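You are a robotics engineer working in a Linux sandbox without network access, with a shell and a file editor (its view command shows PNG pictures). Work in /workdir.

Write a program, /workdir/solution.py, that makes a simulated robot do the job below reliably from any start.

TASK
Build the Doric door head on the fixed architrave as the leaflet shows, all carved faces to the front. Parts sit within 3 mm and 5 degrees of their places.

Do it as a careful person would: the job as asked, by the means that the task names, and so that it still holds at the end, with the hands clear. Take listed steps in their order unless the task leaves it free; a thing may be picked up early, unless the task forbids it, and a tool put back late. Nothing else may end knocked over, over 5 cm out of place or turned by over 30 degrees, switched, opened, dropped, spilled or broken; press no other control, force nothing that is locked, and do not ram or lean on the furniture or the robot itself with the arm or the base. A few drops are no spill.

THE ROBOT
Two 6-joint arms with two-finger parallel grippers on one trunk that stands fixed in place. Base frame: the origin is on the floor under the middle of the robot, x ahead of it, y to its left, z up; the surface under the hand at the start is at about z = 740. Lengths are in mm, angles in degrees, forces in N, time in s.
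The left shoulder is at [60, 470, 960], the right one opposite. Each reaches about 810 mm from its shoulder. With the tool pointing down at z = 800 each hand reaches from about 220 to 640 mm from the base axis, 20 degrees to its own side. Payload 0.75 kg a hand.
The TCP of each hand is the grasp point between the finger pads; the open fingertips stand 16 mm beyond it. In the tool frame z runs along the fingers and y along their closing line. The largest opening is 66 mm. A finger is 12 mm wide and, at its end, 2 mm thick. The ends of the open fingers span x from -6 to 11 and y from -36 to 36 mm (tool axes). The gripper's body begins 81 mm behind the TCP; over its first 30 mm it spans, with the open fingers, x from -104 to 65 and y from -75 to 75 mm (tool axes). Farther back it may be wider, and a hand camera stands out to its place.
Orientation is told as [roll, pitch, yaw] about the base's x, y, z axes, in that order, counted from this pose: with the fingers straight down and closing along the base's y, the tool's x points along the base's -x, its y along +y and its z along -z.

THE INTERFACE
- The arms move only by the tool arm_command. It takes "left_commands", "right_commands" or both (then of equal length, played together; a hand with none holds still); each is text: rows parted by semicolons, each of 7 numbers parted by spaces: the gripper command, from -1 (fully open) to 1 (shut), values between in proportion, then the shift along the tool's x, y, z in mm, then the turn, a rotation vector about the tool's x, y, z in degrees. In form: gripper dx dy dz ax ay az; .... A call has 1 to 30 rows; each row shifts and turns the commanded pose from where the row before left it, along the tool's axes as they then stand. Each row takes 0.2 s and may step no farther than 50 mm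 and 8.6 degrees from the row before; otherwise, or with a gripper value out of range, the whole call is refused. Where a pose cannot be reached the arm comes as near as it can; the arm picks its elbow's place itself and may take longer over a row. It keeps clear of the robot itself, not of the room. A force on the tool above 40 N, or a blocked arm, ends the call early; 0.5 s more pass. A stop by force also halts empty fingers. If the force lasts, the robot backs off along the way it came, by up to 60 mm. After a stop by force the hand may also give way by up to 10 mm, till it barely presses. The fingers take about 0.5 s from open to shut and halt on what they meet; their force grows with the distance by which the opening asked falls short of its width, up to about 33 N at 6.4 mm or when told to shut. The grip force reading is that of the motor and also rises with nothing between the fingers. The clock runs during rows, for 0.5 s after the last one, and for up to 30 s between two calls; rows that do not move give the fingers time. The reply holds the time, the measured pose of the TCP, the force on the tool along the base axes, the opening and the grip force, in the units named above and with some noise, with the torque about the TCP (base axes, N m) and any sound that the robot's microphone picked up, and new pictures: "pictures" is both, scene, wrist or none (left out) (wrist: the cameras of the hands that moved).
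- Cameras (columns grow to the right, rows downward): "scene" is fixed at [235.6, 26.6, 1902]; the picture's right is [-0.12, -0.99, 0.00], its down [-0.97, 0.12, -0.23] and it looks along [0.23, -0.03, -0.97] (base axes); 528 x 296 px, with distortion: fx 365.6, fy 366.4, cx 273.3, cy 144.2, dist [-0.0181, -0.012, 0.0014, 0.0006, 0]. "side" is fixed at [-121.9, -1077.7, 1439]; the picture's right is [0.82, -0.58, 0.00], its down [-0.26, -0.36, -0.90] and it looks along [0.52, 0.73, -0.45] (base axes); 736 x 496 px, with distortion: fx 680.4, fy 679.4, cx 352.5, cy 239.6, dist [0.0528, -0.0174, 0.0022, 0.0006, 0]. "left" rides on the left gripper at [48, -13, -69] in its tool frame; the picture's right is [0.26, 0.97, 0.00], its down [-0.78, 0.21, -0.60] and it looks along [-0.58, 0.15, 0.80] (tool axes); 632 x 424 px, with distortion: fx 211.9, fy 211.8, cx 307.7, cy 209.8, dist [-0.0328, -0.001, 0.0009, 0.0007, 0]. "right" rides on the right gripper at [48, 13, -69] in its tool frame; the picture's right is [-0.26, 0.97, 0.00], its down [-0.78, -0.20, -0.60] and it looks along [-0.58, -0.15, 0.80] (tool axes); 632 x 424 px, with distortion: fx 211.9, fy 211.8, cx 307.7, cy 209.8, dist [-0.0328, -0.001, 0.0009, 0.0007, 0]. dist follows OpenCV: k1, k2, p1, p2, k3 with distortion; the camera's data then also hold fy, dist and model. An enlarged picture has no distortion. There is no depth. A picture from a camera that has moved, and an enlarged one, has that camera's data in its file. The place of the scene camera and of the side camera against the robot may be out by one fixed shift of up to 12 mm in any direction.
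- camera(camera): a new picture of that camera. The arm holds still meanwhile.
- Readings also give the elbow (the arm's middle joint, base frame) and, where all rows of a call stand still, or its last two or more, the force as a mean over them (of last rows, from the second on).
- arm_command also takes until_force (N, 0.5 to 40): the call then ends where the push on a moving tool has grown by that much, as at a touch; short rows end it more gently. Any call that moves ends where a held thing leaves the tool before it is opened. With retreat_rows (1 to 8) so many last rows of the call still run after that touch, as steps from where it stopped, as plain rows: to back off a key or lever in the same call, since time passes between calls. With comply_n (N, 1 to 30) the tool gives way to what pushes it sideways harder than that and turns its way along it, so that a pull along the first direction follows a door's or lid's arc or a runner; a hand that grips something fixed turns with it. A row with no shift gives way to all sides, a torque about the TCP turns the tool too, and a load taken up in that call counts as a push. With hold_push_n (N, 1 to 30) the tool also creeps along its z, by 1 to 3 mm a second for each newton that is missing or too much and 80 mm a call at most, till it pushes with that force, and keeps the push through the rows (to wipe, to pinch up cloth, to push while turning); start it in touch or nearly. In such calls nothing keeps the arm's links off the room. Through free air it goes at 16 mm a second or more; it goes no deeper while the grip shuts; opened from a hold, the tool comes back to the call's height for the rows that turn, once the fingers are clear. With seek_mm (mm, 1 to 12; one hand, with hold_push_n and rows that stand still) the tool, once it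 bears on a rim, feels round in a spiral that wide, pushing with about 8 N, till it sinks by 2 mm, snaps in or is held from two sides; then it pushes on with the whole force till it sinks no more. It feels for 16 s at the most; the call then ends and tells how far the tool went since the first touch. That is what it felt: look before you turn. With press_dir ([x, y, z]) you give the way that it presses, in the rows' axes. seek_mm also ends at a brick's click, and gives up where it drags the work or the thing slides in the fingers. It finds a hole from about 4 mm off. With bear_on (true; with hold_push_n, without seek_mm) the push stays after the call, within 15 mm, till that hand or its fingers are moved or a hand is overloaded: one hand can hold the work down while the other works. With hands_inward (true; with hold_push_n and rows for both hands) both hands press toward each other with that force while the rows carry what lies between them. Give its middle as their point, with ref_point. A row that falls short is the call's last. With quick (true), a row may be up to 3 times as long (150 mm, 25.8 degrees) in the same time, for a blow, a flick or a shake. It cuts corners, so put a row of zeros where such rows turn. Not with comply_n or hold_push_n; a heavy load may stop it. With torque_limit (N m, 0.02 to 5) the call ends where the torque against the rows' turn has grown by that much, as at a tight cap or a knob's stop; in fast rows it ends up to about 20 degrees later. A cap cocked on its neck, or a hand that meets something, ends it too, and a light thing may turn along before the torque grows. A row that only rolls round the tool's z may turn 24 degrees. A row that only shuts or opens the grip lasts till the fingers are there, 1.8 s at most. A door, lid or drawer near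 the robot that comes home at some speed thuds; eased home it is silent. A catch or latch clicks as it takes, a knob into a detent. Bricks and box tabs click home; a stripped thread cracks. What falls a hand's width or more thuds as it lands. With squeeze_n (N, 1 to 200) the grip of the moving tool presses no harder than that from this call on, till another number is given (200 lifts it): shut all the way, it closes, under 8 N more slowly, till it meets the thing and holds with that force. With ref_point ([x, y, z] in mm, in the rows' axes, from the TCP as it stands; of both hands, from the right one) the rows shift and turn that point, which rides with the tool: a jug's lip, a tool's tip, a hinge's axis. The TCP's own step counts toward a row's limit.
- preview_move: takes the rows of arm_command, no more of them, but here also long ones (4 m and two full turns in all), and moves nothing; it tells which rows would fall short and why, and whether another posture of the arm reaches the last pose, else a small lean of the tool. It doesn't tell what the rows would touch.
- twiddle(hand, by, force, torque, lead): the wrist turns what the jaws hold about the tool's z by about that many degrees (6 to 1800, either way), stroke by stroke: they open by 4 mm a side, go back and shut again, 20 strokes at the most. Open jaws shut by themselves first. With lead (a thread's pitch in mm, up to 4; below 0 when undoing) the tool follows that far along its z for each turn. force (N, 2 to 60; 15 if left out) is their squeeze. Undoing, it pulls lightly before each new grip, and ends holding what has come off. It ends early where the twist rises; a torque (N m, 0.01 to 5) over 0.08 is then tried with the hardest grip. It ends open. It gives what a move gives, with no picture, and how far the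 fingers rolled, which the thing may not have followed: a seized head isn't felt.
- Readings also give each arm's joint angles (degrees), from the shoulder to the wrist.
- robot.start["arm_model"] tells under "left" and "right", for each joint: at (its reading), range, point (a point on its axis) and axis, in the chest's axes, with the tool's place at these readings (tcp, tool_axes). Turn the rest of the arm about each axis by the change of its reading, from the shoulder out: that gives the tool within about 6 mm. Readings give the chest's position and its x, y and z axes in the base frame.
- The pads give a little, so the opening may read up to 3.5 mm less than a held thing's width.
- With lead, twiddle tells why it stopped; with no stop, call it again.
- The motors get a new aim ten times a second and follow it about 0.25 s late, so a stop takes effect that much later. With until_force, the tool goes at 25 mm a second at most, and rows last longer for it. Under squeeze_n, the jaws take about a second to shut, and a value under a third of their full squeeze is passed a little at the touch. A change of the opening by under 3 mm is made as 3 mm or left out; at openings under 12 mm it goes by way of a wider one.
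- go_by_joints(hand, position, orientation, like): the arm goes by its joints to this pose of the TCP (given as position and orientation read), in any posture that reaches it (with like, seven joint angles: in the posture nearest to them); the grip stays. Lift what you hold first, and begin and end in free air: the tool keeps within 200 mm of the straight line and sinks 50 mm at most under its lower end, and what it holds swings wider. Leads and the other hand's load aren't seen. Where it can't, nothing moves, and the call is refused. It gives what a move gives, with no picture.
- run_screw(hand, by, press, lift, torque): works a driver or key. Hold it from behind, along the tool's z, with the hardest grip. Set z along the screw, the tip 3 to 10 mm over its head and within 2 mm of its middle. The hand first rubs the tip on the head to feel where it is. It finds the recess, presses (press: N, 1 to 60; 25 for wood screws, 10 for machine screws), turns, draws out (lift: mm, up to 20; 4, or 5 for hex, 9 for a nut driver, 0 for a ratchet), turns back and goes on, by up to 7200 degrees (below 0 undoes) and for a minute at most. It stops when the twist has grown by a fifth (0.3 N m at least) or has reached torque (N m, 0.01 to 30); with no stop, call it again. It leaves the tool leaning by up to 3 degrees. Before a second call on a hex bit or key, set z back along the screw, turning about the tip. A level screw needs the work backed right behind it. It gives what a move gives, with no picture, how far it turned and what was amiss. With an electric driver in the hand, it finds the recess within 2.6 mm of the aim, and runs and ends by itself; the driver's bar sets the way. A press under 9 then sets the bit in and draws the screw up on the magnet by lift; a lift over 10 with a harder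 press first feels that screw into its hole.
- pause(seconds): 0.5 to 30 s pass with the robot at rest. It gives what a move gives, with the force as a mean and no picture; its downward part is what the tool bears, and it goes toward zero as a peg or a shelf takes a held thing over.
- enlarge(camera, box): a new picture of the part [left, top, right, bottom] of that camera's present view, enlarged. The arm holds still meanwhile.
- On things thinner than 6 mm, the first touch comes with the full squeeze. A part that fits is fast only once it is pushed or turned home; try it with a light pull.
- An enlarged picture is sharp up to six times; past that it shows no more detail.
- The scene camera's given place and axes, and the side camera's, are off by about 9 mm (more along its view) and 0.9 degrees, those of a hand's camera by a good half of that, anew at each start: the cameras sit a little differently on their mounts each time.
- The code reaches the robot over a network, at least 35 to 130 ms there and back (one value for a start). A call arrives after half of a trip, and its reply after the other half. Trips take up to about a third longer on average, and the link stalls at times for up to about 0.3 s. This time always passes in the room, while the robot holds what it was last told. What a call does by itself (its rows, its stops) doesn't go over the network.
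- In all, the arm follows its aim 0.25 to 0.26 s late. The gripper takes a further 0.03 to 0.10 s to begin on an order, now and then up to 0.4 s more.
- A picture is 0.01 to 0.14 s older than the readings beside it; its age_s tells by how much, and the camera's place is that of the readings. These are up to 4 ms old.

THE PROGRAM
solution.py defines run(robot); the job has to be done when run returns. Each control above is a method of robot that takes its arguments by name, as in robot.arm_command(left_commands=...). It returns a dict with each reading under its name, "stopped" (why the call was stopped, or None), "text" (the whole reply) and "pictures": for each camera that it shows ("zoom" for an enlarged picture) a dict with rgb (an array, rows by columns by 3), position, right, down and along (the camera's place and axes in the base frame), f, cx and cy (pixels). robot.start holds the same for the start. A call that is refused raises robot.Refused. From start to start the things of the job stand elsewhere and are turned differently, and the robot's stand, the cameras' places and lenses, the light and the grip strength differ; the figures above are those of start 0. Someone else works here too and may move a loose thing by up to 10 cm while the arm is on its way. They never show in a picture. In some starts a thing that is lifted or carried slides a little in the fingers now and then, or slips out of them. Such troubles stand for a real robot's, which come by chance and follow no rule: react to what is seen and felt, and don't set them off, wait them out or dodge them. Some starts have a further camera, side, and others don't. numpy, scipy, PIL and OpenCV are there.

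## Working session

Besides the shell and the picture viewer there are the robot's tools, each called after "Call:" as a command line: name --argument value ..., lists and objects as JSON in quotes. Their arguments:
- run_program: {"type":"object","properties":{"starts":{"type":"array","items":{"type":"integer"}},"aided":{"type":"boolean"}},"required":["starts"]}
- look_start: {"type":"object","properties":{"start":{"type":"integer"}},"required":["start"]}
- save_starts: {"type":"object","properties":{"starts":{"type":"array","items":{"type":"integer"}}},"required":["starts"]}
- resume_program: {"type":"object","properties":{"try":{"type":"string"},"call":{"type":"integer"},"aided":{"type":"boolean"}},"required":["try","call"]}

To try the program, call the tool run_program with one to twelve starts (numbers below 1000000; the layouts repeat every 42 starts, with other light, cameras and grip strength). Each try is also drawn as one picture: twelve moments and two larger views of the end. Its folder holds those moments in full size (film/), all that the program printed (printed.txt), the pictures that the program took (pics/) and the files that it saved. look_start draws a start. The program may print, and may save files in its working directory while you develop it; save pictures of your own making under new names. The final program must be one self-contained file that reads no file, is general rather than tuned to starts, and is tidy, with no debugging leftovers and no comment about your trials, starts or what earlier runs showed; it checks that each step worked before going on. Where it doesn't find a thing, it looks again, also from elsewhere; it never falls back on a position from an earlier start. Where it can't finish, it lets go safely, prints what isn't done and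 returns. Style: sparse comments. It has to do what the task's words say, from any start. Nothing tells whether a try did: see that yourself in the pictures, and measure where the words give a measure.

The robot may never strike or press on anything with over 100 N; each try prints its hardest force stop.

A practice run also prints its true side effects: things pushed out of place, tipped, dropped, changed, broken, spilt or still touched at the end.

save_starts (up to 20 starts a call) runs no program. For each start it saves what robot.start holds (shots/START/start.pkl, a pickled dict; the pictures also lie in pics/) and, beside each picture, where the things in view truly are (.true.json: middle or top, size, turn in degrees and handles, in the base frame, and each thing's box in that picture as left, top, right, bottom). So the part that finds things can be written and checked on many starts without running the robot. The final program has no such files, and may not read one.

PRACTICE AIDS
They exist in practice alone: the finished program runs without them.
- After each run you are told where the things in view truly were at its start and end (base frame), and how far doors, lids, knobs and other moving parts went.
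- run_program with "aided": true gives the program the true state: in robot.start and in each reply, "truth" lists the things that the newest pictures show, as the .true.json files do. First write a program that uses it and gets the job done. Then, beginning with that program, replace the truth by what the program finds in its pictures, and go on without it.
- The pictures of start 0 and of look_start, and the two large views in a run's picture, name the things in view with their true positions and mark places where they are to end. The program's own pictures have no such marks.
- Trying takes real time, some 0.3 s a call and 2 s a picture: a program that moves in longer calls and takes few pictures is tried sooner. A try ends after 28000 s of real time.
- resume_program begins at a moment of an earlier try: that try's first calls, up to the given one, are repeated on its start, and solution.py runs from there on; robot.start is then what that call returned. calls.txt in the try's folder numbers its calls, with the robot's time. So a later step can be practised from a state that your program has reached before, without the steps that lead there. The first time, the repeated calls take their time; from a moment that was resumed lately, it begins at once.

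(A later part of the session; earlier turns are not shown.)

```bash
cd /workdir; ls runs; cat runs/004*/printed.txt
```

```text
002_start0
003_start1
004_start0
/workdir/runs/004_start0 ['.link', 'solution.py', 'printed.txt', 'pics'] True 2 3.13.15 (main, Aug  5 2026, 12:25:43) [GCC 15.3.0]
4.12.0 2.3.5 1.16.1
0.0 [322.6, -142.1, 1012.6] [-0.7, 0.5, 0.2] [0.3, -0.3, -0.3] [51.3, 12.8, 0.0, 82.3, 0.0, 85.8, 51.0] None
0.8 [322.6, -142.0, 1012.6] [-0.7, 0.5, 0.3] [-0.4, 0.3, 0.9] [51.3, 12.8, 0.0, 82.3, 0.0, 85.8, 51.0] None
1.6 [322.6, -142.0, 1012.6] [-0.7, 0.5, 0.3] [-1.5, 0.5, 0.1] [51.3, 12.8, 0.0, 82.3, 0.0, 85.8, 51.0] None
2.4 [322.6, -142.0, 1012.5] [-0.7, 0.5, 0.3] [-1.0, -0.3, 0.0] [51.3, 12.8, 0.0, 82.3, 0.0, 85.7, 51.0] None
t: 2.4
left_position: [385.8, 159.3, 978.6]
left_orientation: [0.7, 0.6, -0.2]
left_wrist_force: [0.5, 0.6, 0.6]
left_mean force: [0.09, -0.3, 0.29]
left_moment: [-0.07, -0.02, -0.03]
left_finger_gap: 65.9
left_gripper_force: 0.0
left_joint angles: [43.7, 19.6, 0.0, 78.9, 0.0, 82.4, 43.5]
left_elbow: [173.0, 361.9, 1222.9]
right_position: [322.6, -142.0, 1012.5]
right_orientation: [-0.7, 0.5, 0.3]
right_wrist_force: [-1.0, -0.3, 0.0]
right_mean force: [0.07, -0.13, 0.66]
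right_moment: [-0.04, 0.0, 0.01]
right_finger_gap: 65.9
right_gripper_force: 0.0
right_joint angles: [51.3, 12.8, 0.0, 82.3, 0.0, 85.7, 51.0]
right_elbow: [138.3, -372.9, 1239.0]
right joints allow a turn about the tool's z of: [120.0, -220.0]
chest position: [-0.2, -0.0, 959.9]
chest axes: [[1.0, 0.0, 0.0], [0.0, 1.0, 0.0], [0.0, 0.0, 1.0]]
dict_keys(['stopped', 'text', 't', 'left_position', 'left_orientation', 'left_wrist_force', 'left_mean force', 'left_moment', 'left_finger_gap', 'left_gripper_force', 'left_joint angles', 'left_elbow', 'right_position', 'right_orientation', 'right_wrist_force', 'right_mean force', 'right_moment', 'right_finger_gap', 'right_gripper_force', 'right_joint angles', 'right_elbow', "right joints allow a turn about the tool's z of", 'chest position', 'chest axes', 'pictures'])
1.8762211799621582
x steps 1mm
3.2 [322.6, -142.0, 1012.5] [-0.7, 0.6, 0.3] [-0.6, 0.0, 0.2] [51.3, 12.8, 0.0, 82.3, 0.0, 85.7, 51.0] None
4.0 [322.8, -142.1, 1012.5] [-0.7, 0.6, 0.3] [-2.0, -1.7, -0.3] [51.3, 12.8, 0.0, 82.3, 0.0, 85.7, 50.9] None
4.8 [324.6, -143.3, 1012.8] [-0.7, 0.5, 0.3] [-4.2, -4.3, -2.6] [51.0, 12.8, 0.0, 82.3, 0.0, 85.7, 50.7] None
5.5 [325.7, -142.5, 1013.2] [-0.6, 0.5, 0.3] [-5.7, -5.9, -2.3] [51.0, 13.0, 0.0, 82.0, 0.0, 85.7, 50.6] None
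6.3 [326.5, -142.5, 1013.8] [-0.5, 0.4, 0.3] [-5.8, -5.9, -3.3] [50.9, 13.1, 0.0, 81.8, 0.0, 85.9, 50.6] None
7.1 [327.5, -142.4, 1013.3] [-0.5, 0.4, 0.2] [-5.6, -5.4, -3.8] [50.8, 13.2, 0.0, 81.7, 0.0, 85.9, 50.5] None
7.9 [328.1, -142.2, 1013.1] [-0.5, 0.5, 0.2] [-4.8, -5.7, -3.5] [50.7, 13.3, 0.0, 81.6, 0.0, 85.9, 50.4] None
8.7 [329.1, -142.3, 1014.0] [-0.5, 0.4, 0.2] [-5.2, -6.3, -2.8] [50.6, 13.4, 0.0, 81.3, 0.0, 86.0, 50.3] None
9.5 [329.9, -142.2, 1013.6] [-0.5, 0.4, 0.2] [-4.5, -6.2, -3.5] [50.5, 13.5, 0.0, 81.1, 0.0, 86.1, 50.2] None
10.3 [330.8, -142.5, 1013.1] [-0.5, 0.5, 0.2] [-5.1, -5.4, -3.9] [50.4, 13.7, 0.0, 81.0, 0.0, 86.1, 50.1] None
back
11.0 [330.9, -142.5, 1013.2] [-0.5, 0.5, 0.2] [-2.9, -4.0, -0.9] [50.4, 13.7, 0.0, 81.0, 0.0, 86.1, 50.1] None
11.8 [330.9, -142.5, 1013.2] [-0.5, 0.5, 0.2] [-3.6, -1.9, -1.3] [50.4, 13.7, 0.0, 81.0, 0.1, 86.1, 50.1] None
12.6 [330.6, -142.2, 1013.2] [-0.5, 0.5, 0.2] [-0.5, -2.3, -1.4] [50.4, 13.7, 0.0, 80.9, 0.1, 86.1, 50.2] None
13.4 [330.1, -141.5, 1013.3] [-0.5, 0.5, 0.2] [2.1, 3.2, 2.0] [50.5, 13.7, 0.0, 80.9, 0.1, 86.1, 50.3] None
14.2 [329.6, -141.1, 1013.4] [-0.6, 0.5, 0.2] [3.0, 2.1, 1.2] [50.7, 13.7, 0.0, 81.0, 0.1, 86.1, 50.4] None
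15.0 [328.9, -141.3, 1012.4] [-0.7, 0.6, 0.2] [2.9, 3.8, 2.2] [50.7, 13.7, 0.0, 81.1, 0.1, 86.1, 50.4] None
15.8 [327.7, -140.8, 1012.5] [-0.7, 0.6, 0.3] [3.2, 3.2, 1.7] [50.9, 13.7, 0.0, 81.2, 0.1, 86.1, 50.5] None
16.6 [327.0, -141.0, 1011.5] [-0.8, 0.7, 0.3] [3.6, 5.6, 1.9] [50.9, 13.7, 0.0, 81.3, 0.1, 86.1, 50.6] None
17.4 [325.1, -141.3, 1009.8] [-1.1, 0.9, 0.3] [3.9, 7.1, 1.6] [51.1, 13.7, 0.0, 81.7, 0.1, 86.1, 50.7] None
18.1 [324.3, -141.6, 1008.8] [-1.2, 1.1, 0.3] [5.2, 6.9, 1.3] [51.2, 13.6, 0.0, 81.9, 0.1, 86.1, 50.8] None
y steps
18.9 [324.1, -141.5, 1008.8] [-1.2, 1.1, 0.3] [4.5, 5.3, 1.3] [51.2, 13.6, 0.0, 82.0, 0.1, 86.1, 50.8] None
19.7 [323.3, -140.9, 1009.0] [-1.2, 1.0, 0.3] [4.4, 4.4, 1.2] [51.3, 13.6, 0.0, 82.0, 0.1, 86.0, 50.9] None
20.5 [322.4, -140.1, 1009.0] [-1.2, 1.0, 0.3] [1.0, 1.1, -1.1] [51.5, 13.6, 0.0, 82.0, 0.1, 86.0, 51.1] None
21.3 [322.1, -139.8, 1009.1] [-1.1, 1.0, 0.3] [-0.4, -1.8, -1.6] [51.5, 13.6, 0.0, 82.0, 0.1, 86.0, 51.2] None
22.1 [322.9, -138.8, 1010.2] [-0.9, 0.8, 0.3] [-2.6, -3.5, -3.7] [51.5, 13.6, 0.0, 81.7, 0.1, 86.0, 51.2] None
22.8 [322.2, -138.1, 1010.9] [-0.9, 0.7, 0.3] [-3.6, -5.6, -3.3] [51.7, 13.6, 0.0, 81.6, 0.1, 86.0, 51.3] None
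23.6 [323.1, -136.8, 1012.7] [-0.6, 0.5, 0.3] [-4.7, -5.5, -3.2] [51.7, 13.6, 0.0, 81.2, 0.1, 86.0, 51.3] None
24.4 [322.7, -135.7, 1013.4] [-0.5, 0.5, 0.3] [-5.2, -5.8, -3.1] [51.8, 13.6, 0.0, 81.0, 0.1, 86.0, 51.5] None
25.2 [322.7, -135.5, 1013.5] [-0.5, 0.5, 0.3] [-5.1, -5.1, -3.1] [51.8, 13.6, 0.0, 81.0, 0.1, 86.1, 51.5] None
26.0 [322.4, -134.5, 1013.2] [-0.5, 0.5, 0.2] [-4.7, -6.9, -3.7] [51.9, 13.8, 0.0, 80.8, 0.1, 86.1, 51.6] None
26.8 [322.5, -134.4, 1013.3] [-0.5, 0.5, 0.2] [-4.1, -5.7, -3.1] [51.9, 13.8, 0.0, 80.8, 0.1, 86.1, 51.6] None
27.6 [322.4, -134.5, 1013.4] [-0.6, 0.5, 0.2] [-5.2, -5.1, -2.7] [51.9, 13.8, 0.0, 80.8, 0.1, 86.2, 51.6] None
28.4 [322.4, -134.5, 1013.4] [-0.6, 0.5, 0.2] [-1.8, -1.3, -1.3] [51.9, 13.8, 0.0, 80.8, 0.1, 86.2, 51.6] None
29.1 [322.4, -134.5, 1013.4] [-0.6, 0.5, 0.2] [1.2, 3.3, 1.5] [51.9, 13.8, 0.0, 80.8, 0.1, 86.2, 51.6] None
29.9 [322.7, -134.9, 1013.3] [-0.6, 0.5, 0.2] [2.7, 4.6, 1.6] [51.8, 13.8, 0.0, 80.8, 0.1, 86.2, 51.6] None
30.7 [323.4, -135.5, 1012.8] [-0.6, 0.5, 0.2] [3.9, 3.8, 2.7] [51.7, 13.8, 0.0, 80.8, 0.1, 86.2, 51.5] None
31.5 [322.3, -137.0, 1011.0] [-0.9, 0.8, 0.2] [3.2, 4.9, 3.0] [51.7, 13.8, 0.0, 81.3, 0.1, 86.2, 51.4] None
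32.3 [322.3, -137.5, 1010.5] [-1.0, 0.8, 0.2] [4.5, 5.8, 2.1] [51.7, 13.8, 0.0, 81.4, 0.1, 86.1, 51.4] None
33.1 [323.8, -138.8, 1009.5] [-1.0, 0.9, 0.3] [5.1, 6.5, 2.1] [51.4, 13.8, 0.0, 81.6, 0.1, 86.0, 51.1] None
33.9 [323.6, -139.9, 1007.9] [-1.2, 1.0, 0.3] [5.1, 6.9, 2.2] [51.3, 13.8, 0.0, 81.9, 0.1, 85.9, 51.0] None
z steps
34.7 [323.6, -140.0, 1007.8] [-1.2, 1.0, 0.3] [4.9, 7.3, 2.1] [51.3, 13.8, 0.0, 81.9, 0.1, 85.9, 51.0] None
35.5 [324.0, -139.8, 1007.5] [-1.1, 0.9, 0.3] [4.7, 6.9, 2.3] [51.3, 13.7, 0.0, 82.0, 0.1, 85.7, 51.0] None
36.3 [323.6, -140.2, 1005.7] [-1.1, 1.0, 0.3] [5.2, 6.8, 2.5] [51.3, 13.7, 0.0, 82.4, 0.1, 85.4, 51.0] None
37.0 [323.5, -140.3, 1004.6] [-1.1, 1.0, 0.3] [5.4, 6.9, 2.7] [51.3, 13.7, 0.0, 82.6, 0.1, 85.2, 51.0] None
37.9 [323.6, -140.6, 1003.7] [-1.1, 1.0, 0.3] [6.2, 6.9, 1.8] [51.3, 13.7, 0.0, 82.8, 0.1, 85.0, 51.0] None
38.6 [323.6, -140.8, 1003.3] [-1.1, 1.0, 0.3] [6.5, 5.8, 2.1] [51.3, 13.7, 0.0, 82.9, 0.1, 84.9, 51.0] None
39.4 [323.2, -140.7, 1002.4] [-1.1, 1.0, 0.3] [5.8, 7.0, 1.0] [51.3, 13.7, 0.0, 83.1, 0.1, 84.7, 51.0] None
40.2 [323.2, -140.9, 1001.7] [-1.1, 0.9, 0.3] [4.6, 6.1, 2.1] [51.3, 13.6, 0.0, 83.3, 0.1, 84.6, 51.0] None
41.0 [323.1, -141.0, 1000.6] [-1.1, 0.9, 0.3] [5.8, 6.5, 2.0] [51.3, 13.6, 0.0, 83.5, 0.1, 84.3, 51.0] None
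41.8 [323.1, -141.0, 1000.5] [-1.0, 0.9, 0.3] [5.2, 6.2, 1.6] [51.3, 13.6, 0.0, 83.6, 0.1, 84.2, 51.0] None
42.6 [323.1, -141.0, 1000.4] [-1.0, 0.9, 0.3] [4.3, 5.2, 2.1] [51.3, 13.6, 0.0, 83.6, 0.1, 84.2, 51.0] None
43.4 [323.0, -141.1, 1000.5] [-1.0, 0.9, 0.3] [2.5, 3.0, 0.5] [51.3, 13.6, 0.0, 83.6, 0.1, 84.2, 51.0] None
44.1 [322.7, -141.7, 1000.7] [-1.2, 1.0, 0.3] [-0.2, -0.8, -2.9] [51.3, 13.6, 0.0, 83.6, 0.1, 84.4, 51.0] None
44.9 [322.7, -141.8, 1000.9] [-1.2, 1.0, 0.3] [1.2, 1.7, -1.0] [51.3, 13.6, 0.0, 83.6, 0.1, 84.5, 51.0] None
45.7 [322.3, -142.2, 1001.1] [-1.3, 1.1, 0.2] [-0.6, -0.3, -3.3] [51.3, 13.5, 0.0, 83.5, 0.1, 84.6, 51.0] None
46.5 [321.8, -142.7, 1001.4] [-1.4, 1.2, 0.2] [0.7, -0.6, -3.7] [51.3, 13.5, 0.0, 83.5, 0.1, 84.8, 51.0] None
47.3 [322.3, -142.1, 1002.6] [-1.3, 1.1, 0.2] [-0.4, -0.8, -3.0] [51.3, 13.5, 0.0, 83.3, 0.1, 84.9, 51.0] None
48.1 [321.8, -142.4, 1003.6] [-1.4, 1.2, 0.2] [-0.5, 0.1, -3.4] [51.3, 13.5, 0.0, 83.1, 0.1, 85.3, 51.0] None
48.9 [322.2, -142.4, 1004.8] [-1.4, 1.2, 0.2] [-0.9, -0.4, -4.6] [51.3, 13.5, 0.0, 82.9, 0.1, 85.5, 51.0] None
49.6 [321.8, -142.4, 1005.3] [-1.4, 1.3, 0.2] [-0.4, 0.6, -4.1] [51.3, 13.5, 0.0, 82.8, 0.1, 85.7, 51.0] None
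yaw steps
50.4 [322.3, -142.1, 1006.4] [-1.3, 1.2, 0.2] [-0.7, -0.5, -4.3] [51.3, 13.5, 0.0, 82.7, 0.1, 85.7, 51.0] None
51.2 [322.3, -142.1, 1007.2] [-1.3, 1.2, 0.0] [-2.4, -1.7, -3.2] [51.3, 13.4, 0.0, 82.5, 0.1, 85.8, 51.2] None
52.0 [322.5, -141.9, 1007.7] [-1.3, 1.1, -0.2] [-0.7, -0.2, -4.0] [51.3, 13.4, 0.0, 82.4, 0.1, 85.9, 51.5] None
52.8 [322.4, -141.9, 1007.8] [-1.3, 1.1, -0.6] [1.5, 2.5, -1.7] [51.3, 13.4, 0.0, 82.4, 0.1, 85.9, 51.8] None
53.6 [322.5, -141.9, 1007.9] [-1.3, 1.1, -0.9] [2.1, 1.1, -1.1] [51.3, 13.4, 0.0, 82.4, 0.1, 85.9, 52.1] None
54.4 [322.5, -141.9, 1008.0] [-1.3, 1.0, -1.2] [2.2, 1.5, -1.7] [51.3, 13.4, 0.0, 82.4, 0.1, 85.9, 52.5] None
55.2 [322.5, -141.9, 1008.1] [-1.2, 1.0, -1.2] [0.6, 2.7, -1.4] [51.3, 13.4, 0.0, 82.4, 0.1, 85.9, 52.5] None
56.0 [322.5, -141.9, 1008.2] [-1.2, 1.0, -1.2] [0.9, 1.4, -1.0] [51.3, 13.4, 0.0, 82.4, 0.1, 85.9, 52.5] None
56.8 [322.5, -141.9, 1008.3] [-1.2, 1.0, -0.9] [2.8, 4.4, 0.8] [51.3, 13.4, 0.0, 82.4, 0.1, 85.8, 52.1] None
57.6 [322.5, -141.8, 1008.6] [-1.2, 1.0, -0.6] [2.1, 1.9, -1.2] [51.3, 13.3, 0.0, 82.4, 0.1, 85.8, 51.8] None
58.4 [322.5, -141.8, 1008.8] [-1.2, 1.0, -0.2] [2.0, 2.1, 0.0] [51.3, 13.3, 0.0, 82.4, 0.1, 85.8, 51.5] None
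59.2 [322.5, -141.8, 1008.9] [-1.1, 1.0, 0.1] [1.5, 2.5, -0.1] [51.3, 13.3, 0.0, 82.4, 0.1, 85.8, 51.1] None
46.36787152290344
62.8 [322.6, -141.6, 1009.0] [-1.1, 0.9, 0.2] [2.4, 3.1, 0.0] [51.3, 13.3, 0.0, 82.4, 0.1, 85.8, 51.1] None
[400, -150, 900]
63.9 [398.9, -151.6, 898.0] [-0.2, 0.3, -0.1] [1.8, 0.3, 2.1] [43.2, 26.1, 0.0, 84.5, 0.1, 69.8, 43.2] None
64.7 [398.9, -151.7, 896.1] [-0.3, 0.4, -0.1] [-0.4, -1.3, 1.9] [43.2, 26.3, 0.0, 84.6, 0.1, 69.6, 43.2] None
[500, -150, 900]
66.0 [497.3, -152.4, 891.7] [-0.6, 0.9, -0.1] [-9.6, -6.9, -0.6] [36.0, 42.9, 0.0, 56.3, 0.1, 81.9, 36.0] None
66.8 [497.5, -152.3, 891.8] [-0.6, 0.8, -0.1] [-9.2, -7.7, -0.9] [36.0, 42.9, 0.0, 56.2, 0.1, 81.9, 36.0] None
Traceback (most recent call last):
  File "solution.py", line 37, in run
    r=robot.go_by_joints(hand='right',position=p,orientation=[0,0,0]) if p[1]<0 else r;print(p);show(r)
      ~~~~~~~~~~~~~~~~~~^^^^^^^^^^^^^^^^^^^^^^^^^^^^^^^^^^^^^^^^^^^^^
Refused: it found no way there; nothing moved
```

```bash
cd /workdir; cat > ortho.py <<'E'
import pickle,cv2,numpy as np
from PIL import Image
def proj(p,X):
    R=np.array([p['right'],p['down'],p['along']]);q=(X-p['position'])@R.T
    x=q[...,0]/q[...,2];y=q[...,1]/q[...,2]
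    if 'dist' in p:
        k1,k2,p1,p2,k3=p['dist'];r=x*x+y*y;g=1+k1*r+k2*r*r+k3*r**3
        x,y=x*g+2*p1*x*y+p2*(r+2*x*x),y*g+p1*(r+2*y*y)+2*p2*x*y
    return p['f']*x+p['cx'],p.get('fy',p['f'])*y+p['cy']
if __name__=='__main__':
  ims=[]
  for i in range(20):
    s=pickle.load(open(f'shots/{i}/start.pkl','rb'));p=s['pictures']['scene']
    xs=np.arange(1000,200,-3.);ys=np.arange(700,-700,-3.)
    X,Y=np.meshgrid(xs,ys,indexing='ij');u,v=proj(p,np.stack([X,Y,0*X+775],-1))
    im=cv2.remap(p['rgb'],u.astype('f4'),v.astype('f4'),cv2.INTER_CUBIC)
    f=lambda x,y:(int((700-y)/3),int((1000-x)/3))
    for x in range(300,1000,100): cv2.line(im,f(x,700),f(x,660),(255,255,0));cv2.putText(im,str(x),f(x,650),0,0.3,(255,255,0))
    for y in range(-600,700,200): cv2.line(im,f(200,y),f(240,y),(255,255,0));cv2.putText(im,str(y),f(250,y),0,0.3,(255,255,0))
    for sy in(470,-470): cv2.circle(im,f(60,sy),200,(0,255,255));cv2.circle(im,f(60,sy),233,(255,0,255))
    cv2.putText(im,str(i),(5,15),0,0.5,(255,0,0))
    ims.append(im)
  Image.fromarray(np.vstack([np.hstack(ims[4*k:4*k+4]) for k in range(5)])).save('v/a.png')
E
python3 ortho.py
```

```text
(no output)
```

View /workdir/v/a.png

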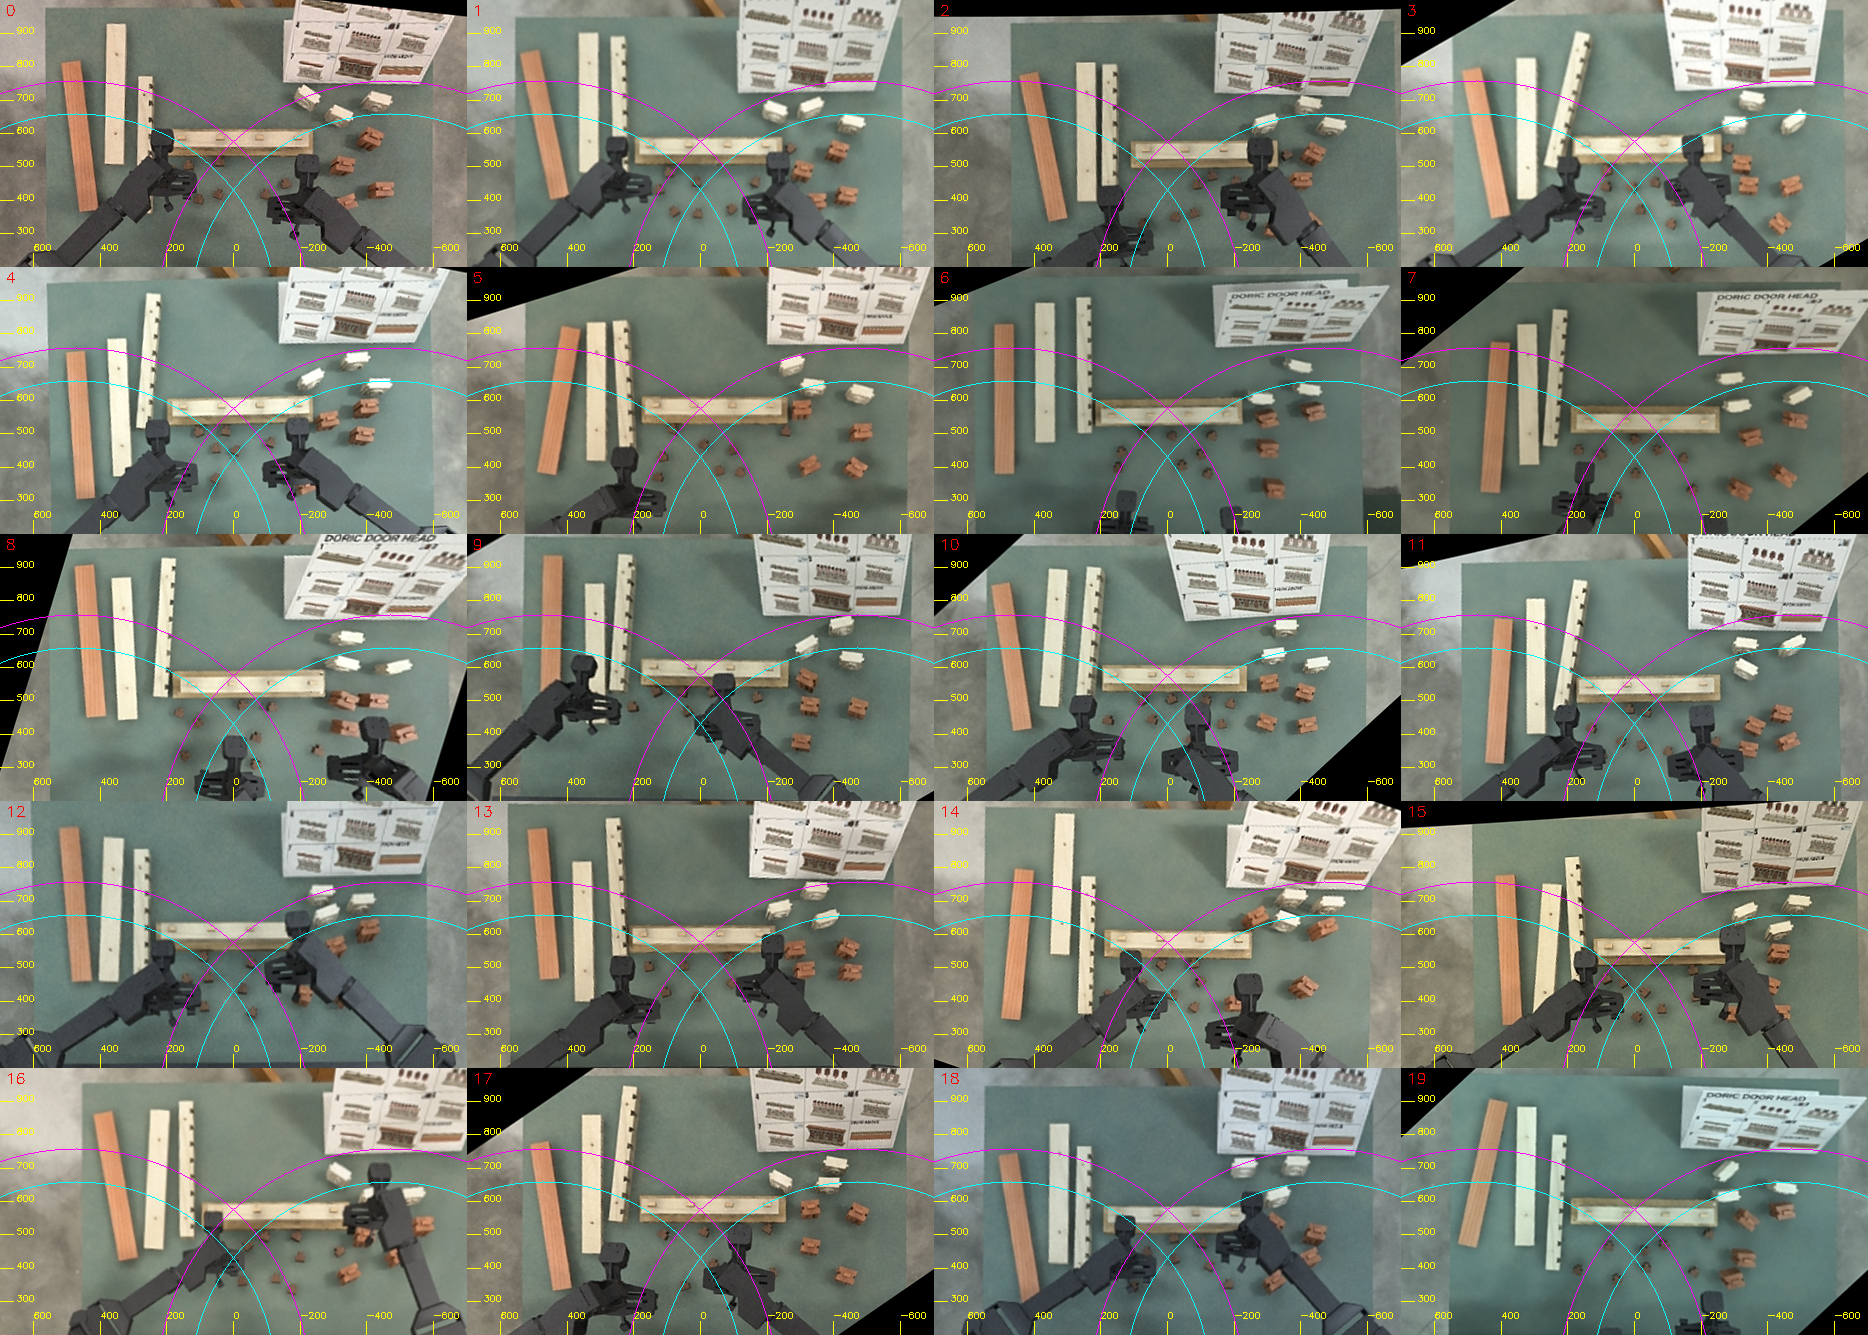

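```bash
cd /workdir; pip list 2>/dev/null | tr '\n' ' ' | tr -s ' '; which gcc cc g++; mkdir -p dev; cat > dev/kin.py <<'E'
import numpy as np
from scipy.spatial.transform import Rotation

RAD = np.pi / 180
DOWN = np.diag([-1.0, 1.0, -1.0])


def vec(*a):
    return np.array(a, float)


def unit(v):
    return v / np.linalg.norm(v)


def rot(v):
    return Rotation.from_rotvec(v).as_matrix()


def rotvec(R):
    return Rotation.from_matrix(R).as_rotvec()


def rx(deg):
    c, s = np.cos(deg * RAD), np.sin(deg * RAD)
    return np.array([[1, 0, 0], [0, c, -s], [0, s, c]])


def ry(deg):
    c, s = np.cos(deg * RAD), np.sin(deg * RAD)
    return np.array([[c, 0, s], [0, 1, 0], [-s, 0, c]])


def rz(deg):
    c, s = np.cos(deg * RAD), np.sin(deg * RAD)
    return np.array([[c, -s, 0], [s, c, 0], [0, 0, 1]])


def pose(R=None, p=(0, 0, 0)):
    T = np.eye(4)
    if R is not None:
        T[:3, :3] = R
    T[:3, 3] = p
    return T


def inv(T):
    return pose(T[:3, :3].T, -T[:3, :3].T @ T[:3, 3])


def apply(T, P):
    return P @ T[:3, :3].T + T[:3, 3]


def shifted(T, d):
    return pose(T[:3, :3], T[:3, 3] + d)


def gap(A, B):
    return np.linalg.norm(A[:3, 3] - B[:3, 3]), np.linalg.norm(rotvec(A[:3, :3].T @ B[:3, :3])) / RAD


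def blend(A, B, s):
    return pose(A[:3, :3] @ rot(s * rotvec(A[:3, :3].T @ B[:3, :3])), (1 - s) * A[:3, 3] + s * B[:3, 3])


def from_reading(p, rpy):
    return pose(rz(rpy[2]) @ ry(rpy[1]) @ rx(rpy[0]) @ DOWN, p)


def to_rpy(T):
    return Rotation.from_matrix(T[:3, :3] @ DOWN).as_euler('xyz', degrees=True)


class Chain:
    """Joints in degrees: azimuth, shoulder, elbow, forearm roll, wrist pitch, wrist roll."""
    UPPER, FORE, HAND, CRANK = 305.94, 300.0, 199.7, 11.31
    LOW = vec(-170, -100, 14, -170, -100, -170)
    HIGH = vec(170, 69.5, 170, 170, 122, 170)
    FLANGE = np.array([[0, 0, 1.0], [0, 1, 0], [-1, 0, 0]])

    def __init__(self, shoulder):
        self.S = np.array(shoulder, float)

    def frames(self, q):
        R1 = rz(q[0])
        elbow = self.S + R1 @ ry(q[1] + self.CRANK) @ vec(0, 0, self.UPPER)
        R3 = R1 @ ry(q[1] + q[2] - 90)
        wrist = elbow + R3[:, 0] * self.FORE
        R4 = R3 @ rx(q[3])
        R5 = R4 @ ry(q[4])
        T = pose(R5 @ rx(q[5]) @ self.FLANGE, wrist + R5[:, 0] * self.HAND)
        axes = np.array([[0, 0, 1], R1[:, 1], R1[:, 1], R3[:, 0], R4[:, 1], R5[:, 0]])
        return T, np.array([self.S, self.S, elbow, wrist, wrist, wrist]), axes

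    def fk(self, q):
        return self.frames(q)[0]

    def jacobian(self, q):
        T, points, axes = self.frames(q)
        return np.vstack([np.cross(axes, T[:3, 3] - points).T * RAD, axes.T])

    def stretch(self, T):
        return np.linalg.norm(T[:3, 3] - T[:3, 2] * self.HAND - self.S)

    def ik(self, T, near=None):
        w = T[:3, 3] - T[:3, 2] * self.HAND - self.S
        d = min(np.linalg.norm(w), self.UPPER + self.FORE - 1e-3)
        az = np.arctan2(w[1], w[0]) / RAD
        bend = np.arccos(np.clip((d * d - self.UPPER ** 2 - self.FORE ** 2) / (2 * self.UPPER * self.FORE), -1, 1))
        lean = np.arctan2(np.hypot(w[0], w[1]), w[2]) - np.arctan2(self.FORE * np.sin(bend), self.UPPER + self.FORE * np.cos(bend))
        q2, q3 = lean / RAD - self.CRANK, bend / RAD + self.CRANK
        M = (rz(az) @ ry(q2 + q3 - 90)).T @ T[:3, :3] @ self.FLANGE.T
        q = vec(az, q2, q3, np.arctan2(M[1, 0], -M[2, 0]) / RAD, np.arccos(np.clip(M[0, 0], -1, 1)) / RAD,
                np.arctan2(M[0, 1], M[0, 2]) / RAD)
        if near is not None:
            other = q * vec(1, 1, 1, 1, -1, 1) + vec(0, 0, 0, 180, 0, 180)
            both = [near + (c - near + 180) % 360 - 180 for c in (q, other)]
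            q = min(both, key=lambda c: np.abs(c - near).sum())
        return q
E
cat > /tmp/t.py <<'E'
import sys;sys.path.insert(0,'/workdir/dev')
from kin import *
import pickle
np.set_printoptions(suppress=True,precision=3,linewidth=200)
for i in [0,5,16]:
  s=pickle.load(open(f'/workdir/shots/{i}/start.pkl','rb'))
  for h,y in(('left',470),('right',-470)):
    c=Chain([60,y,960]);T=from_reading(s[h+'_position'],s[h+'_orientation']);q=c.ik(T)
    print(h,q,s[h+'_joint angles'],s['arm_model'][h]['at'],gap(c.fk(q),T),c.frames(q)[1][2],s[h+'_elbow'])
    p=s['pictures'][h];C=pose(np.array([p['right'],p['down'],p['along']]).T,p['position']);print((inv(T)@C)[:3].ravel())
    m=s['arm_model'][h];T2=pose(np.array(m['tool_axes']).T,np.array(m['tcp'])+[0,0,960]);print((inv(T2)@C)[:3].ravel())
E
python3 /tmp/t.py
```

```text
left [-43.675  19.529  78.965  -0.047  82.427 -43.465] [43.7, 19.6, 0.0, 78.9, 0.1, 82.4, 43.5] [43.68, 19.57, 0.0, 78.93, 0.09, 82.4, 43.46] (np.float64(1.1368683772161603e-13), np.float64(2.1297415139271684e-15)) [ 173.431  361.698 1222.685] [173.0, 361.9, 1222.9]
[  0.257  -0.775  -0.577  47.795   0.966   0.206   0.153 -13.543  -0.     -0.597   0.802 -68.967]
[  0.256  -0.776  -0.577  47.568   0.967   0.205   0.154 -13.561  -0.001  -0.597   0.802 -68.982]
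right [51.334 12.667 82.547 -0.05  85.645 51.135] [51.3, 12.8, 0.0, 82.3, 0.0, 85.8, 51.0] [51.3, 12.83, 0.0, 82.33, 0.02, 85.76, 50.99] (np.float64(1.2710574864626038e-13), np.float64(5.506731231629562e-15)) [ 137.676 -372.926 1239.539] [138.3, -372.9, 1239.0]
[ -0.255  -0.776  -0.576  47.365   0.967  -0.205  -0.151  12.111  -0.001  -0.596   0.803 -69.842]
[ -0.256  -0.776  -0.577  47.604   0.967  -0.206  -0.152  12.053  -0.001  -0.597   0.803 -69.807]
left [-59.844   9.355  75.707   0.059  95.83  -59.636] [59.8, 9.5, 0.0, 75.6, 0.0, 95.9, 59.6] [59.81, 9.46, 0.0, 75.58, -0.01, 95.89, 59.6] (np.float64(6.355287432313019e-14), np.float64(6.9193797417313604e-15)) [ 114.238  376.643 1246.255] [113.9, 376.9, 1245.9]
[  0.257  -0.775  -0.577  48.235   0.967   0.205   0.155 -12.803  -0.002  -0.597   0.802 -69.15 ]
[  0.256  -0.775  -0.577  48.361   0.967   0.205   0.154 -12.86   -0.001  -0.598   0.802 -69.141]
right [-44.262   2.727  99.86    0.023  78.968 -44.156] [-44.2, 2.8, 0.0, 99.7, 0.0, 79.1, -44.2] [-44.24, 2.85, 0.0, 99.68, -0.02, 79.08, -44.18] (np.float64(0.0), np.float64(4.656113276198419e-15)) [ 113.143 -521.791 1256.804] [113.1, -522.1, 1257.0]
[ -0.255  -0.775  -0.577  47.976   0.967  -0.206  -0.151  12.464  -0.002  -0.597   0.802 -69.966]
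[ -0.256  -0.775  -0.578  48.093   0.967  -0.206  -0.151  12.475  -0.002  -0.597   0.802 -69.845]
left [-55.668  33.583  56.392   0.018  91.106 -55.364] [55.7, 33.7, 0.0, 56.2, 0.0, 91.2, 55.3] [55.69, 33.73, 0.0, 56.2, -0.01, 91.17, 55.35] (np.float64(6.355287432313019e-14), np.float64(4.9250974389820294e-15)) [ 181.78   291.689 1176.735] [181.8, 292.1, 1176.1]
[  0.257  -0.775  -0.577  47.152   0.966   0.206   0.153 -12.759   0.     -0.597   0.802 -69.119]
[  0.257  -0.775  -0.577  47.115   0.967   0.206   0.153 -12.54    0.     -0.597   0.802 -69.243]
right [19.966  8.423 82.281  0.05  90.022 19.864] [19.9, 8.5, 0.0, 82.2, 0.1, 90.0, 19.8] [19.94, 8.5, 0.0, 82.18, 0.09, 90.05, 19.82] (np.float64(4.823324033076557e-13), np.float64(4.7213977895261795e-15)) [ 157.091 -434.728 1247.973] [157.0, -434.9, 1248.1]
[ -0.256  -0.775  -0.578  47.634   0.967  -0.205  -0.152  12.638  -0.     -0.597   0.802 -69.868]
[ -0.255  -0.776  -0.577  47.602   0.967  -0.204  -0.153  12.664   0.     -0.597   0.802 -69.881]which: no gcc in (/usr/local/sbin:/usr/local/bin:/usr/sbin:/usr/bin:/sbin:/bin)
which: no cc in (/usr/local/sbin:/usr/local/bin:/usr/sbin:/usr/bin:/sbin:/bin)
which: no g++ in (/usr/local/sbin:/usr/local/bin:/usr/sbin:/usr/bin:/sbin:/bin)
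```

```bash
cd /workdir; cat > dev/rig.py <<'E'
import sys,time,pickle
sys.path.insert(0,'/workdir/dev')
from kin import *
np.set_printoptions(suppress=True,precision=2,linewidth=200)
def campose(p): return pose(np.array([p['right'],p['down'],p['along']]).T,p['position'])
class Rig:
    def __init__(s,robot):
        s.robot=robot;s.r=robot.start
        s.ch={'left':Chain([60,470,960]),'right':Chain([60,-470,960])}
        s.cmd={h:s.meas(h) for h in s.ch};s.grip={h:-1 for h in s.ch}
        s.cam={'left':pose(np.array([[.257,-.775,-.577],[.966,.206,.153],[0,-.597,.802]]),[47.8,-13,-69.1]),'right':pose(np.array([[-.257,-.775,-.577],[.966,-.206,-.153],[0,-.597,.802]]),[47.8,12.4,-69.8])}
        for h in s.cam:
            u,_,v=np.linalg.svd(s.cam[h][:3,:3]);s.cam[h][:3,:3]=u@v
        s.log=[]
    def meas(s,h): return from_reading(s.r[h+'_position'],s.r[h+'_orientation'])
    def rows(s,h,Ts,g=None):
        out=[];A=s.cmd[h]
        if g is not None: s.grip[h]=g
        for B in Ts:
            D=inv(A)@B;out.append('%.3f '%s.grip[h]+' '.join('%.4f'%x for x in [*D[:3,3],*(rotvec(D[:3,:3])/RAD)]));A=B
        s.cmd[h]=A
        return ';'.join(out)
    def play(s,h,Ts,g=None,**k):
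        for i in range(0,len(Ts),30):
            s.r=s.robot.arm_command(**{h+'_commands':s.rows(h,Ts[i:i+30],g)},**k)
            if s.r['stopped']: print('STOP',s.r['stopped']);break
        return s.r
    def line(s,h,T,step=35,turn=8,**k):
        d,a=gap(s.cmd[h],T);n=max(1,int(np.ceil(max(d/step,a/turn))))
        return s.play(h,[blend(s.cmd[h],T,(i+1)/n) for i in range(n)],**k)
    def joints(s,h,T):
        c=s.ch[h];q0=c.ik(s.cmd[h]);q1=c.ik(T)
        n=max(1,int(np.ceil(max(np.abs(q1-q0).max()/4,gap(s.cmd[h],T)[0]/30))))
        while True:
            Ts=[c.fk(q0+(q1-q0)*(i+1)/n) for i in range(n)]
            g=np.array([gap(a,b) for a,b in zip([s.cmd[h]]+Ts,Ts)]).max(0)
            if g[0]<45 and g[1]<8.4: break
            n+=1
        return s.play(h,Ts)
    def via(s,h,T,z=960):
        A=s.cmd[h]
        if A[2,3]<z-20: s.line(h,shifted(A,[0,0,min(z-A[2,3],90)]))
        up=shifted(T,[0,0,max(0,min(z-T[2,3],90))])
        s.joints(h,up);s.line(h,T)
    def lookpose(s,h,C,P):
        C=np.array(C,float);z=unit(np.array(P)-C);x0=unit(np.cross(z,[0.3,0.1,1]));best=None
        for a in range(0,360,10):
            R=np.array([x0,np.cross(z,x0),z]).T@rz(a);T=pose(R,C)@inv(s.cam[h]);c=s.ch[h]
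            if c.stretch(T)>595: continue
            q=c.ik(T)
            if (q<c.LOW).any() or (q>c.HIGH).any() or q[4]<15 or abs(q[3])>100: continue
            cost=(1+T[2,2])*100+abs(q[5])*.1+abs(q[3])*.1
            if best is None or cost<best[0]: best=(cost,T)
        return best and best[1]
    def snap(s,cam,P=None,zoom=1,tag=''):
        if zoom==1: p=s.robot.camera(camera=cam)['pictures'][cam]
        else:
            p0=s.robot.start['pictures'][cam];C=s.meas(cam)@s.cam[cam] if cam in s.cam else campose(p0)
            q=apply(inv(C),np.array(P,float));u=q[0]/q[2]*p0['f']+p0['cx'];v=q[1]/q[2]*p0['f']+p0['cy']
            H,W=p0['rgb'].shape[:2];w,h=W/zoom/2,H/zoom/2;u=np.clip(u,w,W-w);v=np.clip(v,h,H-h)
            p=s.robot.enlarge(camera=cam,box=[int(u-w),int(v-h),int(u+w),int(v+h)])['pictures']['zoom']
        s.log.append(dict(cam=cam,tag=tag,pic=p,r={k:v for k,v in s.r.items() if k not in('pictures','text')},cmd=dict(s.cmd)))
        return p
    def save(s): pickle.dump(s.log,open('log.pkl','wb'))
E
cat > solution.py <<'E'
import sys;sys.path.insert(0,'/workdir/dev')
from rig import *
def run(robot):
    g=Rig(robot);t0=time.time()
    if robot.start['left_position'][0]<380:
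        for i in range(10): g.snap('scene')
        print('parallel test',t0,time.time());return
    V={'right':[('tri',[420,-445,790],[[300,-400,900],[410,-470,960],[370,-570,890],[520,-540,930]],2.5),
     ('pan',[682,-431,775],[[560,-480,920],[650,-440,940],[620,-560,880]],2.5),
     ('den',[372,-209,752],[[365,-205,875],[290,-150,850],[450,-130,870]],4),
     ('arc',[575,-180,780],[[440,-200,900],[550,-190,930]],2)],
     'left':[('arc',[575,130,780],[[430,110,890],[550,140,930]],2),
     ('band',[440,268,765],[[430,250,910],[380,150,870],[310,270,870]],2.5),
     ('cor',[560,355,755],[[470,300,900],[540,360,920],[450,430,860]],1.8),
     ('crown',[400,450,755],[[290,440,850],[340,350,880],[380,560,870]],2)]}
    for h in V:
        home=g.cmd[h]
        for tag,P,Cs,z in V[h]:
            for C in Cs:
                T=g.lookpose(h,C,P)
                if T is None: print('no',tag,C);continue
                g.via(h,T,900);print(tag,C,T[:3,3],to_rpy(T),g.ch[h].ik(T),g.r[h+'_joint angles'],gap(T,g.meas(h)))
                g.snap(h,tag=tag);g.snap(h,P,z,tag=tag)
        g.via(h,pose(DOWN,[300,470 if h=='left' else -470,1000]))
    g.snap('scene');g.snap('side')
    for P in [[575,100,780],[575,-150,780],[450,350,760],[650,350,760],[850,350,760]]:
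        g.snap('scene',P,4,'sc');g.snap('side',P,4,'sd')
    g.save();print('time',t0,time.time())
E
```

```text
(no output)
```

Call:
run_program --starts '[0,1]'

```text
start 0: the program ran to its end; ended at 165 s after 133 calls; force stops 0; side effects: none; picture: runs/005_start0/film.png
truly, at the start (base frame, mm): grooved triglyph middle [380.0, -336.0, 779.0], turned -71.0 degrees; grooved triglyph middle [420.0, -445.0, 779.0], turned -90.0 degrees; grooved triglyph middle [492.0, -330.0, 779.0], turned -100.0 degrees; grooved triglyph middle [573.0, -412.0, 779.0], turned -114.0 degrees; rosette panel middle [695.0, -222.0, 773.0], turned -124.0 degrees; rosette panel middle [640.0, -319.0, 773.0], turned -115.0 degrees; rosette panel middle [682.0, -431.0, 773.0], turned -105.0 degrees; slotted dentil band middle [557.0, 266.0, 762.0], turned -1.0 degrees; dovetailed dentil middle [486.0, 187.0, 751.0], turned -120.0 degrees; dovetailed dentil middle [398.0, 104.0, 751.0], turned -102.0 degrees; dovetailed dentil middle [502.0, 134.0, 751.0], turned -88.0 degrees; dovetailed dentil middle [513.0, 39.0, 751.0], turned -90.0 degrees; dovetailed dentil middle [414.0, 43.0, 751.0], turned -108.0 degrees; dovetailed dentil middle [412.0, -102.0, 751.0], turned -102.0 degrees; dovetailed dentil middle [446.0, -163.0, 751.0], turned -74.0 degrees; dovetailed dentil middle [372.0, -209.0, 751.0], turned -67.0 degrees
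truly, at the end (base frame, mm): grooved triglyph middle [380.0, -336.0, 779.0], turned -71.0 degrees; grooved triglyph middle [420.0, -445.0, 779.0], turned -90.0 degrees; grooved triglyph middle [492.0, -330.0, 779.0], turned -100.0 degrees; grooved triglyph middle [573.0, -412.0, 779.0], turned -114.0 degrees; rosette panel middle [695.0, -222.0, 773.0], turned -124.0 degrees; rosette panel middle [640.0, -319.0, 773.0], turned -115.0 degrees; rosette panel middle [682.0, -431.0, 773.0], turned -105.0 degrees; slotted dentil band middle [557.0, 266.0, 762.0], turned -1.0 degrees; dovetailed dentil middle [486.0, 187.0, 751.0], turned -120.0 degrees; dovetailed dentil middle [398.0, 104.0, 751.0], turned -102.0 degrees; dovetailed dentil middle [502.0, 134.0, 751.0], turned -88.0 degrees; dovetailed dentil middle [513.0, 39.0, 751.0], turned -90.0 degrees; dovetailed dentil middle [414.0, 43.0, 751.0], turned -108.0 degrees; dovetailed dentil middle [412.0, -102.0, 751.0], turned -102.0 degrees; dovetailed dentil middle [446.0, -163.0, 751.0], turned -74.0 degrees; dovetailed dentil middle [372.0, -209.0, 751.0], turned -67.0 degrees
 86.8, 46.7] (np.float64(4.364154723995158), np.float64(0.3595069170084388))
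arc [430, 110, 890] [496.37 119.36 837.7 ] [  1.61 -16.5   -4.85] [-42.81  40.85  72.44  13.84  55.35 -44.95] [43.0, 40.4, 0.0, 71.9, -13.5, 55.9, 44.8] (np.float64(6.772569360317185), np.float64(0.41100181861315777))
arc [550, 140, 930] [562.83 133.35 846.22] [-20.71  29.43  30.8 ] [-22.77  62.51  34.45 -35.69  83.67 -54.8 ] [22.8, 63.5, 0.0, 31.9, 35.7, 84.8, 55.6] (np.float64(4.119122426489756), np.float64(0.09090393128579706))
band [430, 250, 910] [434.28 260.18 825.7 ] [-2.82 30.73  7.06] [-21.58  42.42  76.22 -16.74  87.75 -24.8 ] [21.6, 42.2, 0.0, 75.6, 17.1, 88.0, 24.9] (np.float64(5.827296929461005), np.float64(0.7461315505428433))
band [380, 150, 870] [409.42 208.71 815.99] [  6.65 -13.6   44.82] [-43.04  32.11  93.21  15.64  61.91 -96.92] [43.0, 31.7, 0.0, 92.3, -15.2, 62.7, 96.5] (np.float64(8.069037731843991), np.float64(0.5714617730518761))
band [310, 270, 870] [375.15 268.85 815.39] [ -9.08 -15.8   -2.71] [-32.44  12.68 128.7   -0.61  20.46 -27.93] [32.5, 12.1, 0.0, 128.2, 1.2, 21.0, 27.3] (np.float64(6.5225421996915856), np.float64(0.6749962947394613))
cor [470, 300, 900] [511.42 325.8  830.38] [ 2.58  1.44 12.67] [-18.33  34.49  84.09   1.64  64.   -31.72] [18.3, 33.9, 0.0, 83.7, -0.8, 64.5, 31.0] (np.float64(7.056768635772656), np.float64(0.9124386198855897))
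cor [540, 360, 920] [548.68 357.48 835.46] [-11.56  28.15  -9.17] [ -8.51  63.1   33.46 -12.08 111.27  -3.85] [8.6, 63.4, 0.0, 32.7, 12.7, 111.8, 4.0] (np.float64(2.697115260357601), np.float64(0.5738752831369262))
cor [450, 430, 860] [504.61 393.26 806.18] [  7.4  -13.52 -53.26] [ -7.9   25.35 108.2   -8.1   31.92  50.82] [7.9, 24.8, 0.0, 108.0, 9.3, 32.2, -51.9] (np.float64(5.626192855491947), np.float64(0.8957134418501547))
crown [290, 440, 850] [353.17 445.92 793.4 ] [  0.04 -12.97  -6.51] [ -4.4    7.97 142.4   -1.51  16.67   3.5 ] [4.3, 7.5, 0.0, 141.6, 3.7, 17.6, -5.7] (np.float64(6.170477975466974), np.float64(0.7195128113874427))
crown [340, 350, 880] [368.94 398.98 816.82] [ 3.94 -5.46 41.28] [-17.17  11.91 126.97  10.05  42.07 -66.16] [17.1, 11.2, 0.0, 126.5, -9.0, 42.3, 65.4] (np.float64(6.430501284253567), np.float64(1.15932087269842))
crown [380, 560, 870] [390.55 502.82 807.97] [ -1.62  -8.08 -90.49] [ 10.25  16.6  121.93 -10.81  45.11 108.74] [-10.2, 16.6, 0.0, 121.5, 11.9, 45.4, -109.4] (np.float64(4.22754328524034), np.float64(0.9279295015437656))
time 1798258268.3724792 1798258432.0714006

start 1: the program ran to its end; ended at 1 s after 10 calls; force stops 0; side effects: none; picture: runs/005_start1/film.png
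truly, at the start (base frame, mm): grooved triglyph middle [406.0, -343.0, 779.0], turned -90.0 degrees; grooved triglyph middle [424.0, -435.0, 779.0], turned -100.0 degrees; grooved triglyph middle [499.0, -303.0, 779.0], turned -105.0 degrees; grooved triglyph middle [558.0, -408.0, 779.0], turned -108.0 degrees; rosette panel middle [677.0, -221.0, 773.0], turned -110.0 degrees; rosette panel middle [640.0, -450.0, 773.0], turned -103.0 degrees; rosette panel middle [687.0, -329.0, 773.0], turned -70.0 degrees; slotted dentil band middle [703.0, 250.0, 762.0], turned 1.0 degrees; dovetailed dentil middle [385.0, 85.0, 751.0], turned -56.0 degrees; dovetailed dentil middle [379.0, 13.0, 751.0], turned -97.0 degrees; dovetailed dentil middle [452.0, 131.0, 751.0], turned -78.0 degrees; dovetailed dentil middle [505.0, 100.0, 751.0], turned -76.0 degrees; dovetailed dentil middle [475.0, 17.0, 751.0], turned -96.0 degrees; dovetailed dentil middle [393.0, -91.0, 751.0], turned -50.0 degrees; dovetailed dentil middle [475.0, -165.0, 751.0], turned -116.0 degrees; dovetailed dentil middle [579.0, -271.0, 751.0], turned -56.0 degrees
truly, at the end (base frame, mm): grooved triglyph middle [406.0, -343.0, 779.0], turned -90.0 degrees; grooved triglyph middle [424.0, -435.0, 779.0], turned -100.0 degrees; grooved triglyph middle [499.0, -303.0, 779.0], turned -105.0 degrees; grooved triglyph middle [558.0, -408.0, 779.0], turned -108.0 degrees; rosette panel middle [677.0, -221.0, 773.0], turned -110.0 degrees; rosette panel middle [640.0, -450.0, 773.0], turned -103.0 degrees; rosette panel middle [687.0, -329.0, 773.0], turned -70.0 degrees; slotted dentil band middle [703.0, 250.0, 762.0], turned 1.0 degrees; dovetailed dentil middle [385.0, 85.0, 751.0], turned -56.0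 degrees; dovetailed dentil middle [379.0, 13.0, 751.0], turned -97.0 degrees; dovetailed dentil middle [452.0, 131.0, 751.0], turned -78.0 degrees; dovetailed dentil middle [505.0, 100.0, 751.0], turned -76.0 degrees; dovetailed dentil middle [475.0, 17.0, 751.0], turned -96.0 degrees; dovetailed dentil middle [393.0, -91.0, 751.0], turned -50.0 degrees; dovetailed dentil middle [475.0, -165.0, 751.0], turned -116.0 degrees; dovetailed dentil middle [579.0, -271.0, 751.0], turned -56.0 degrees
parallel test 1798258270.9521365 1798258275.3559506
```

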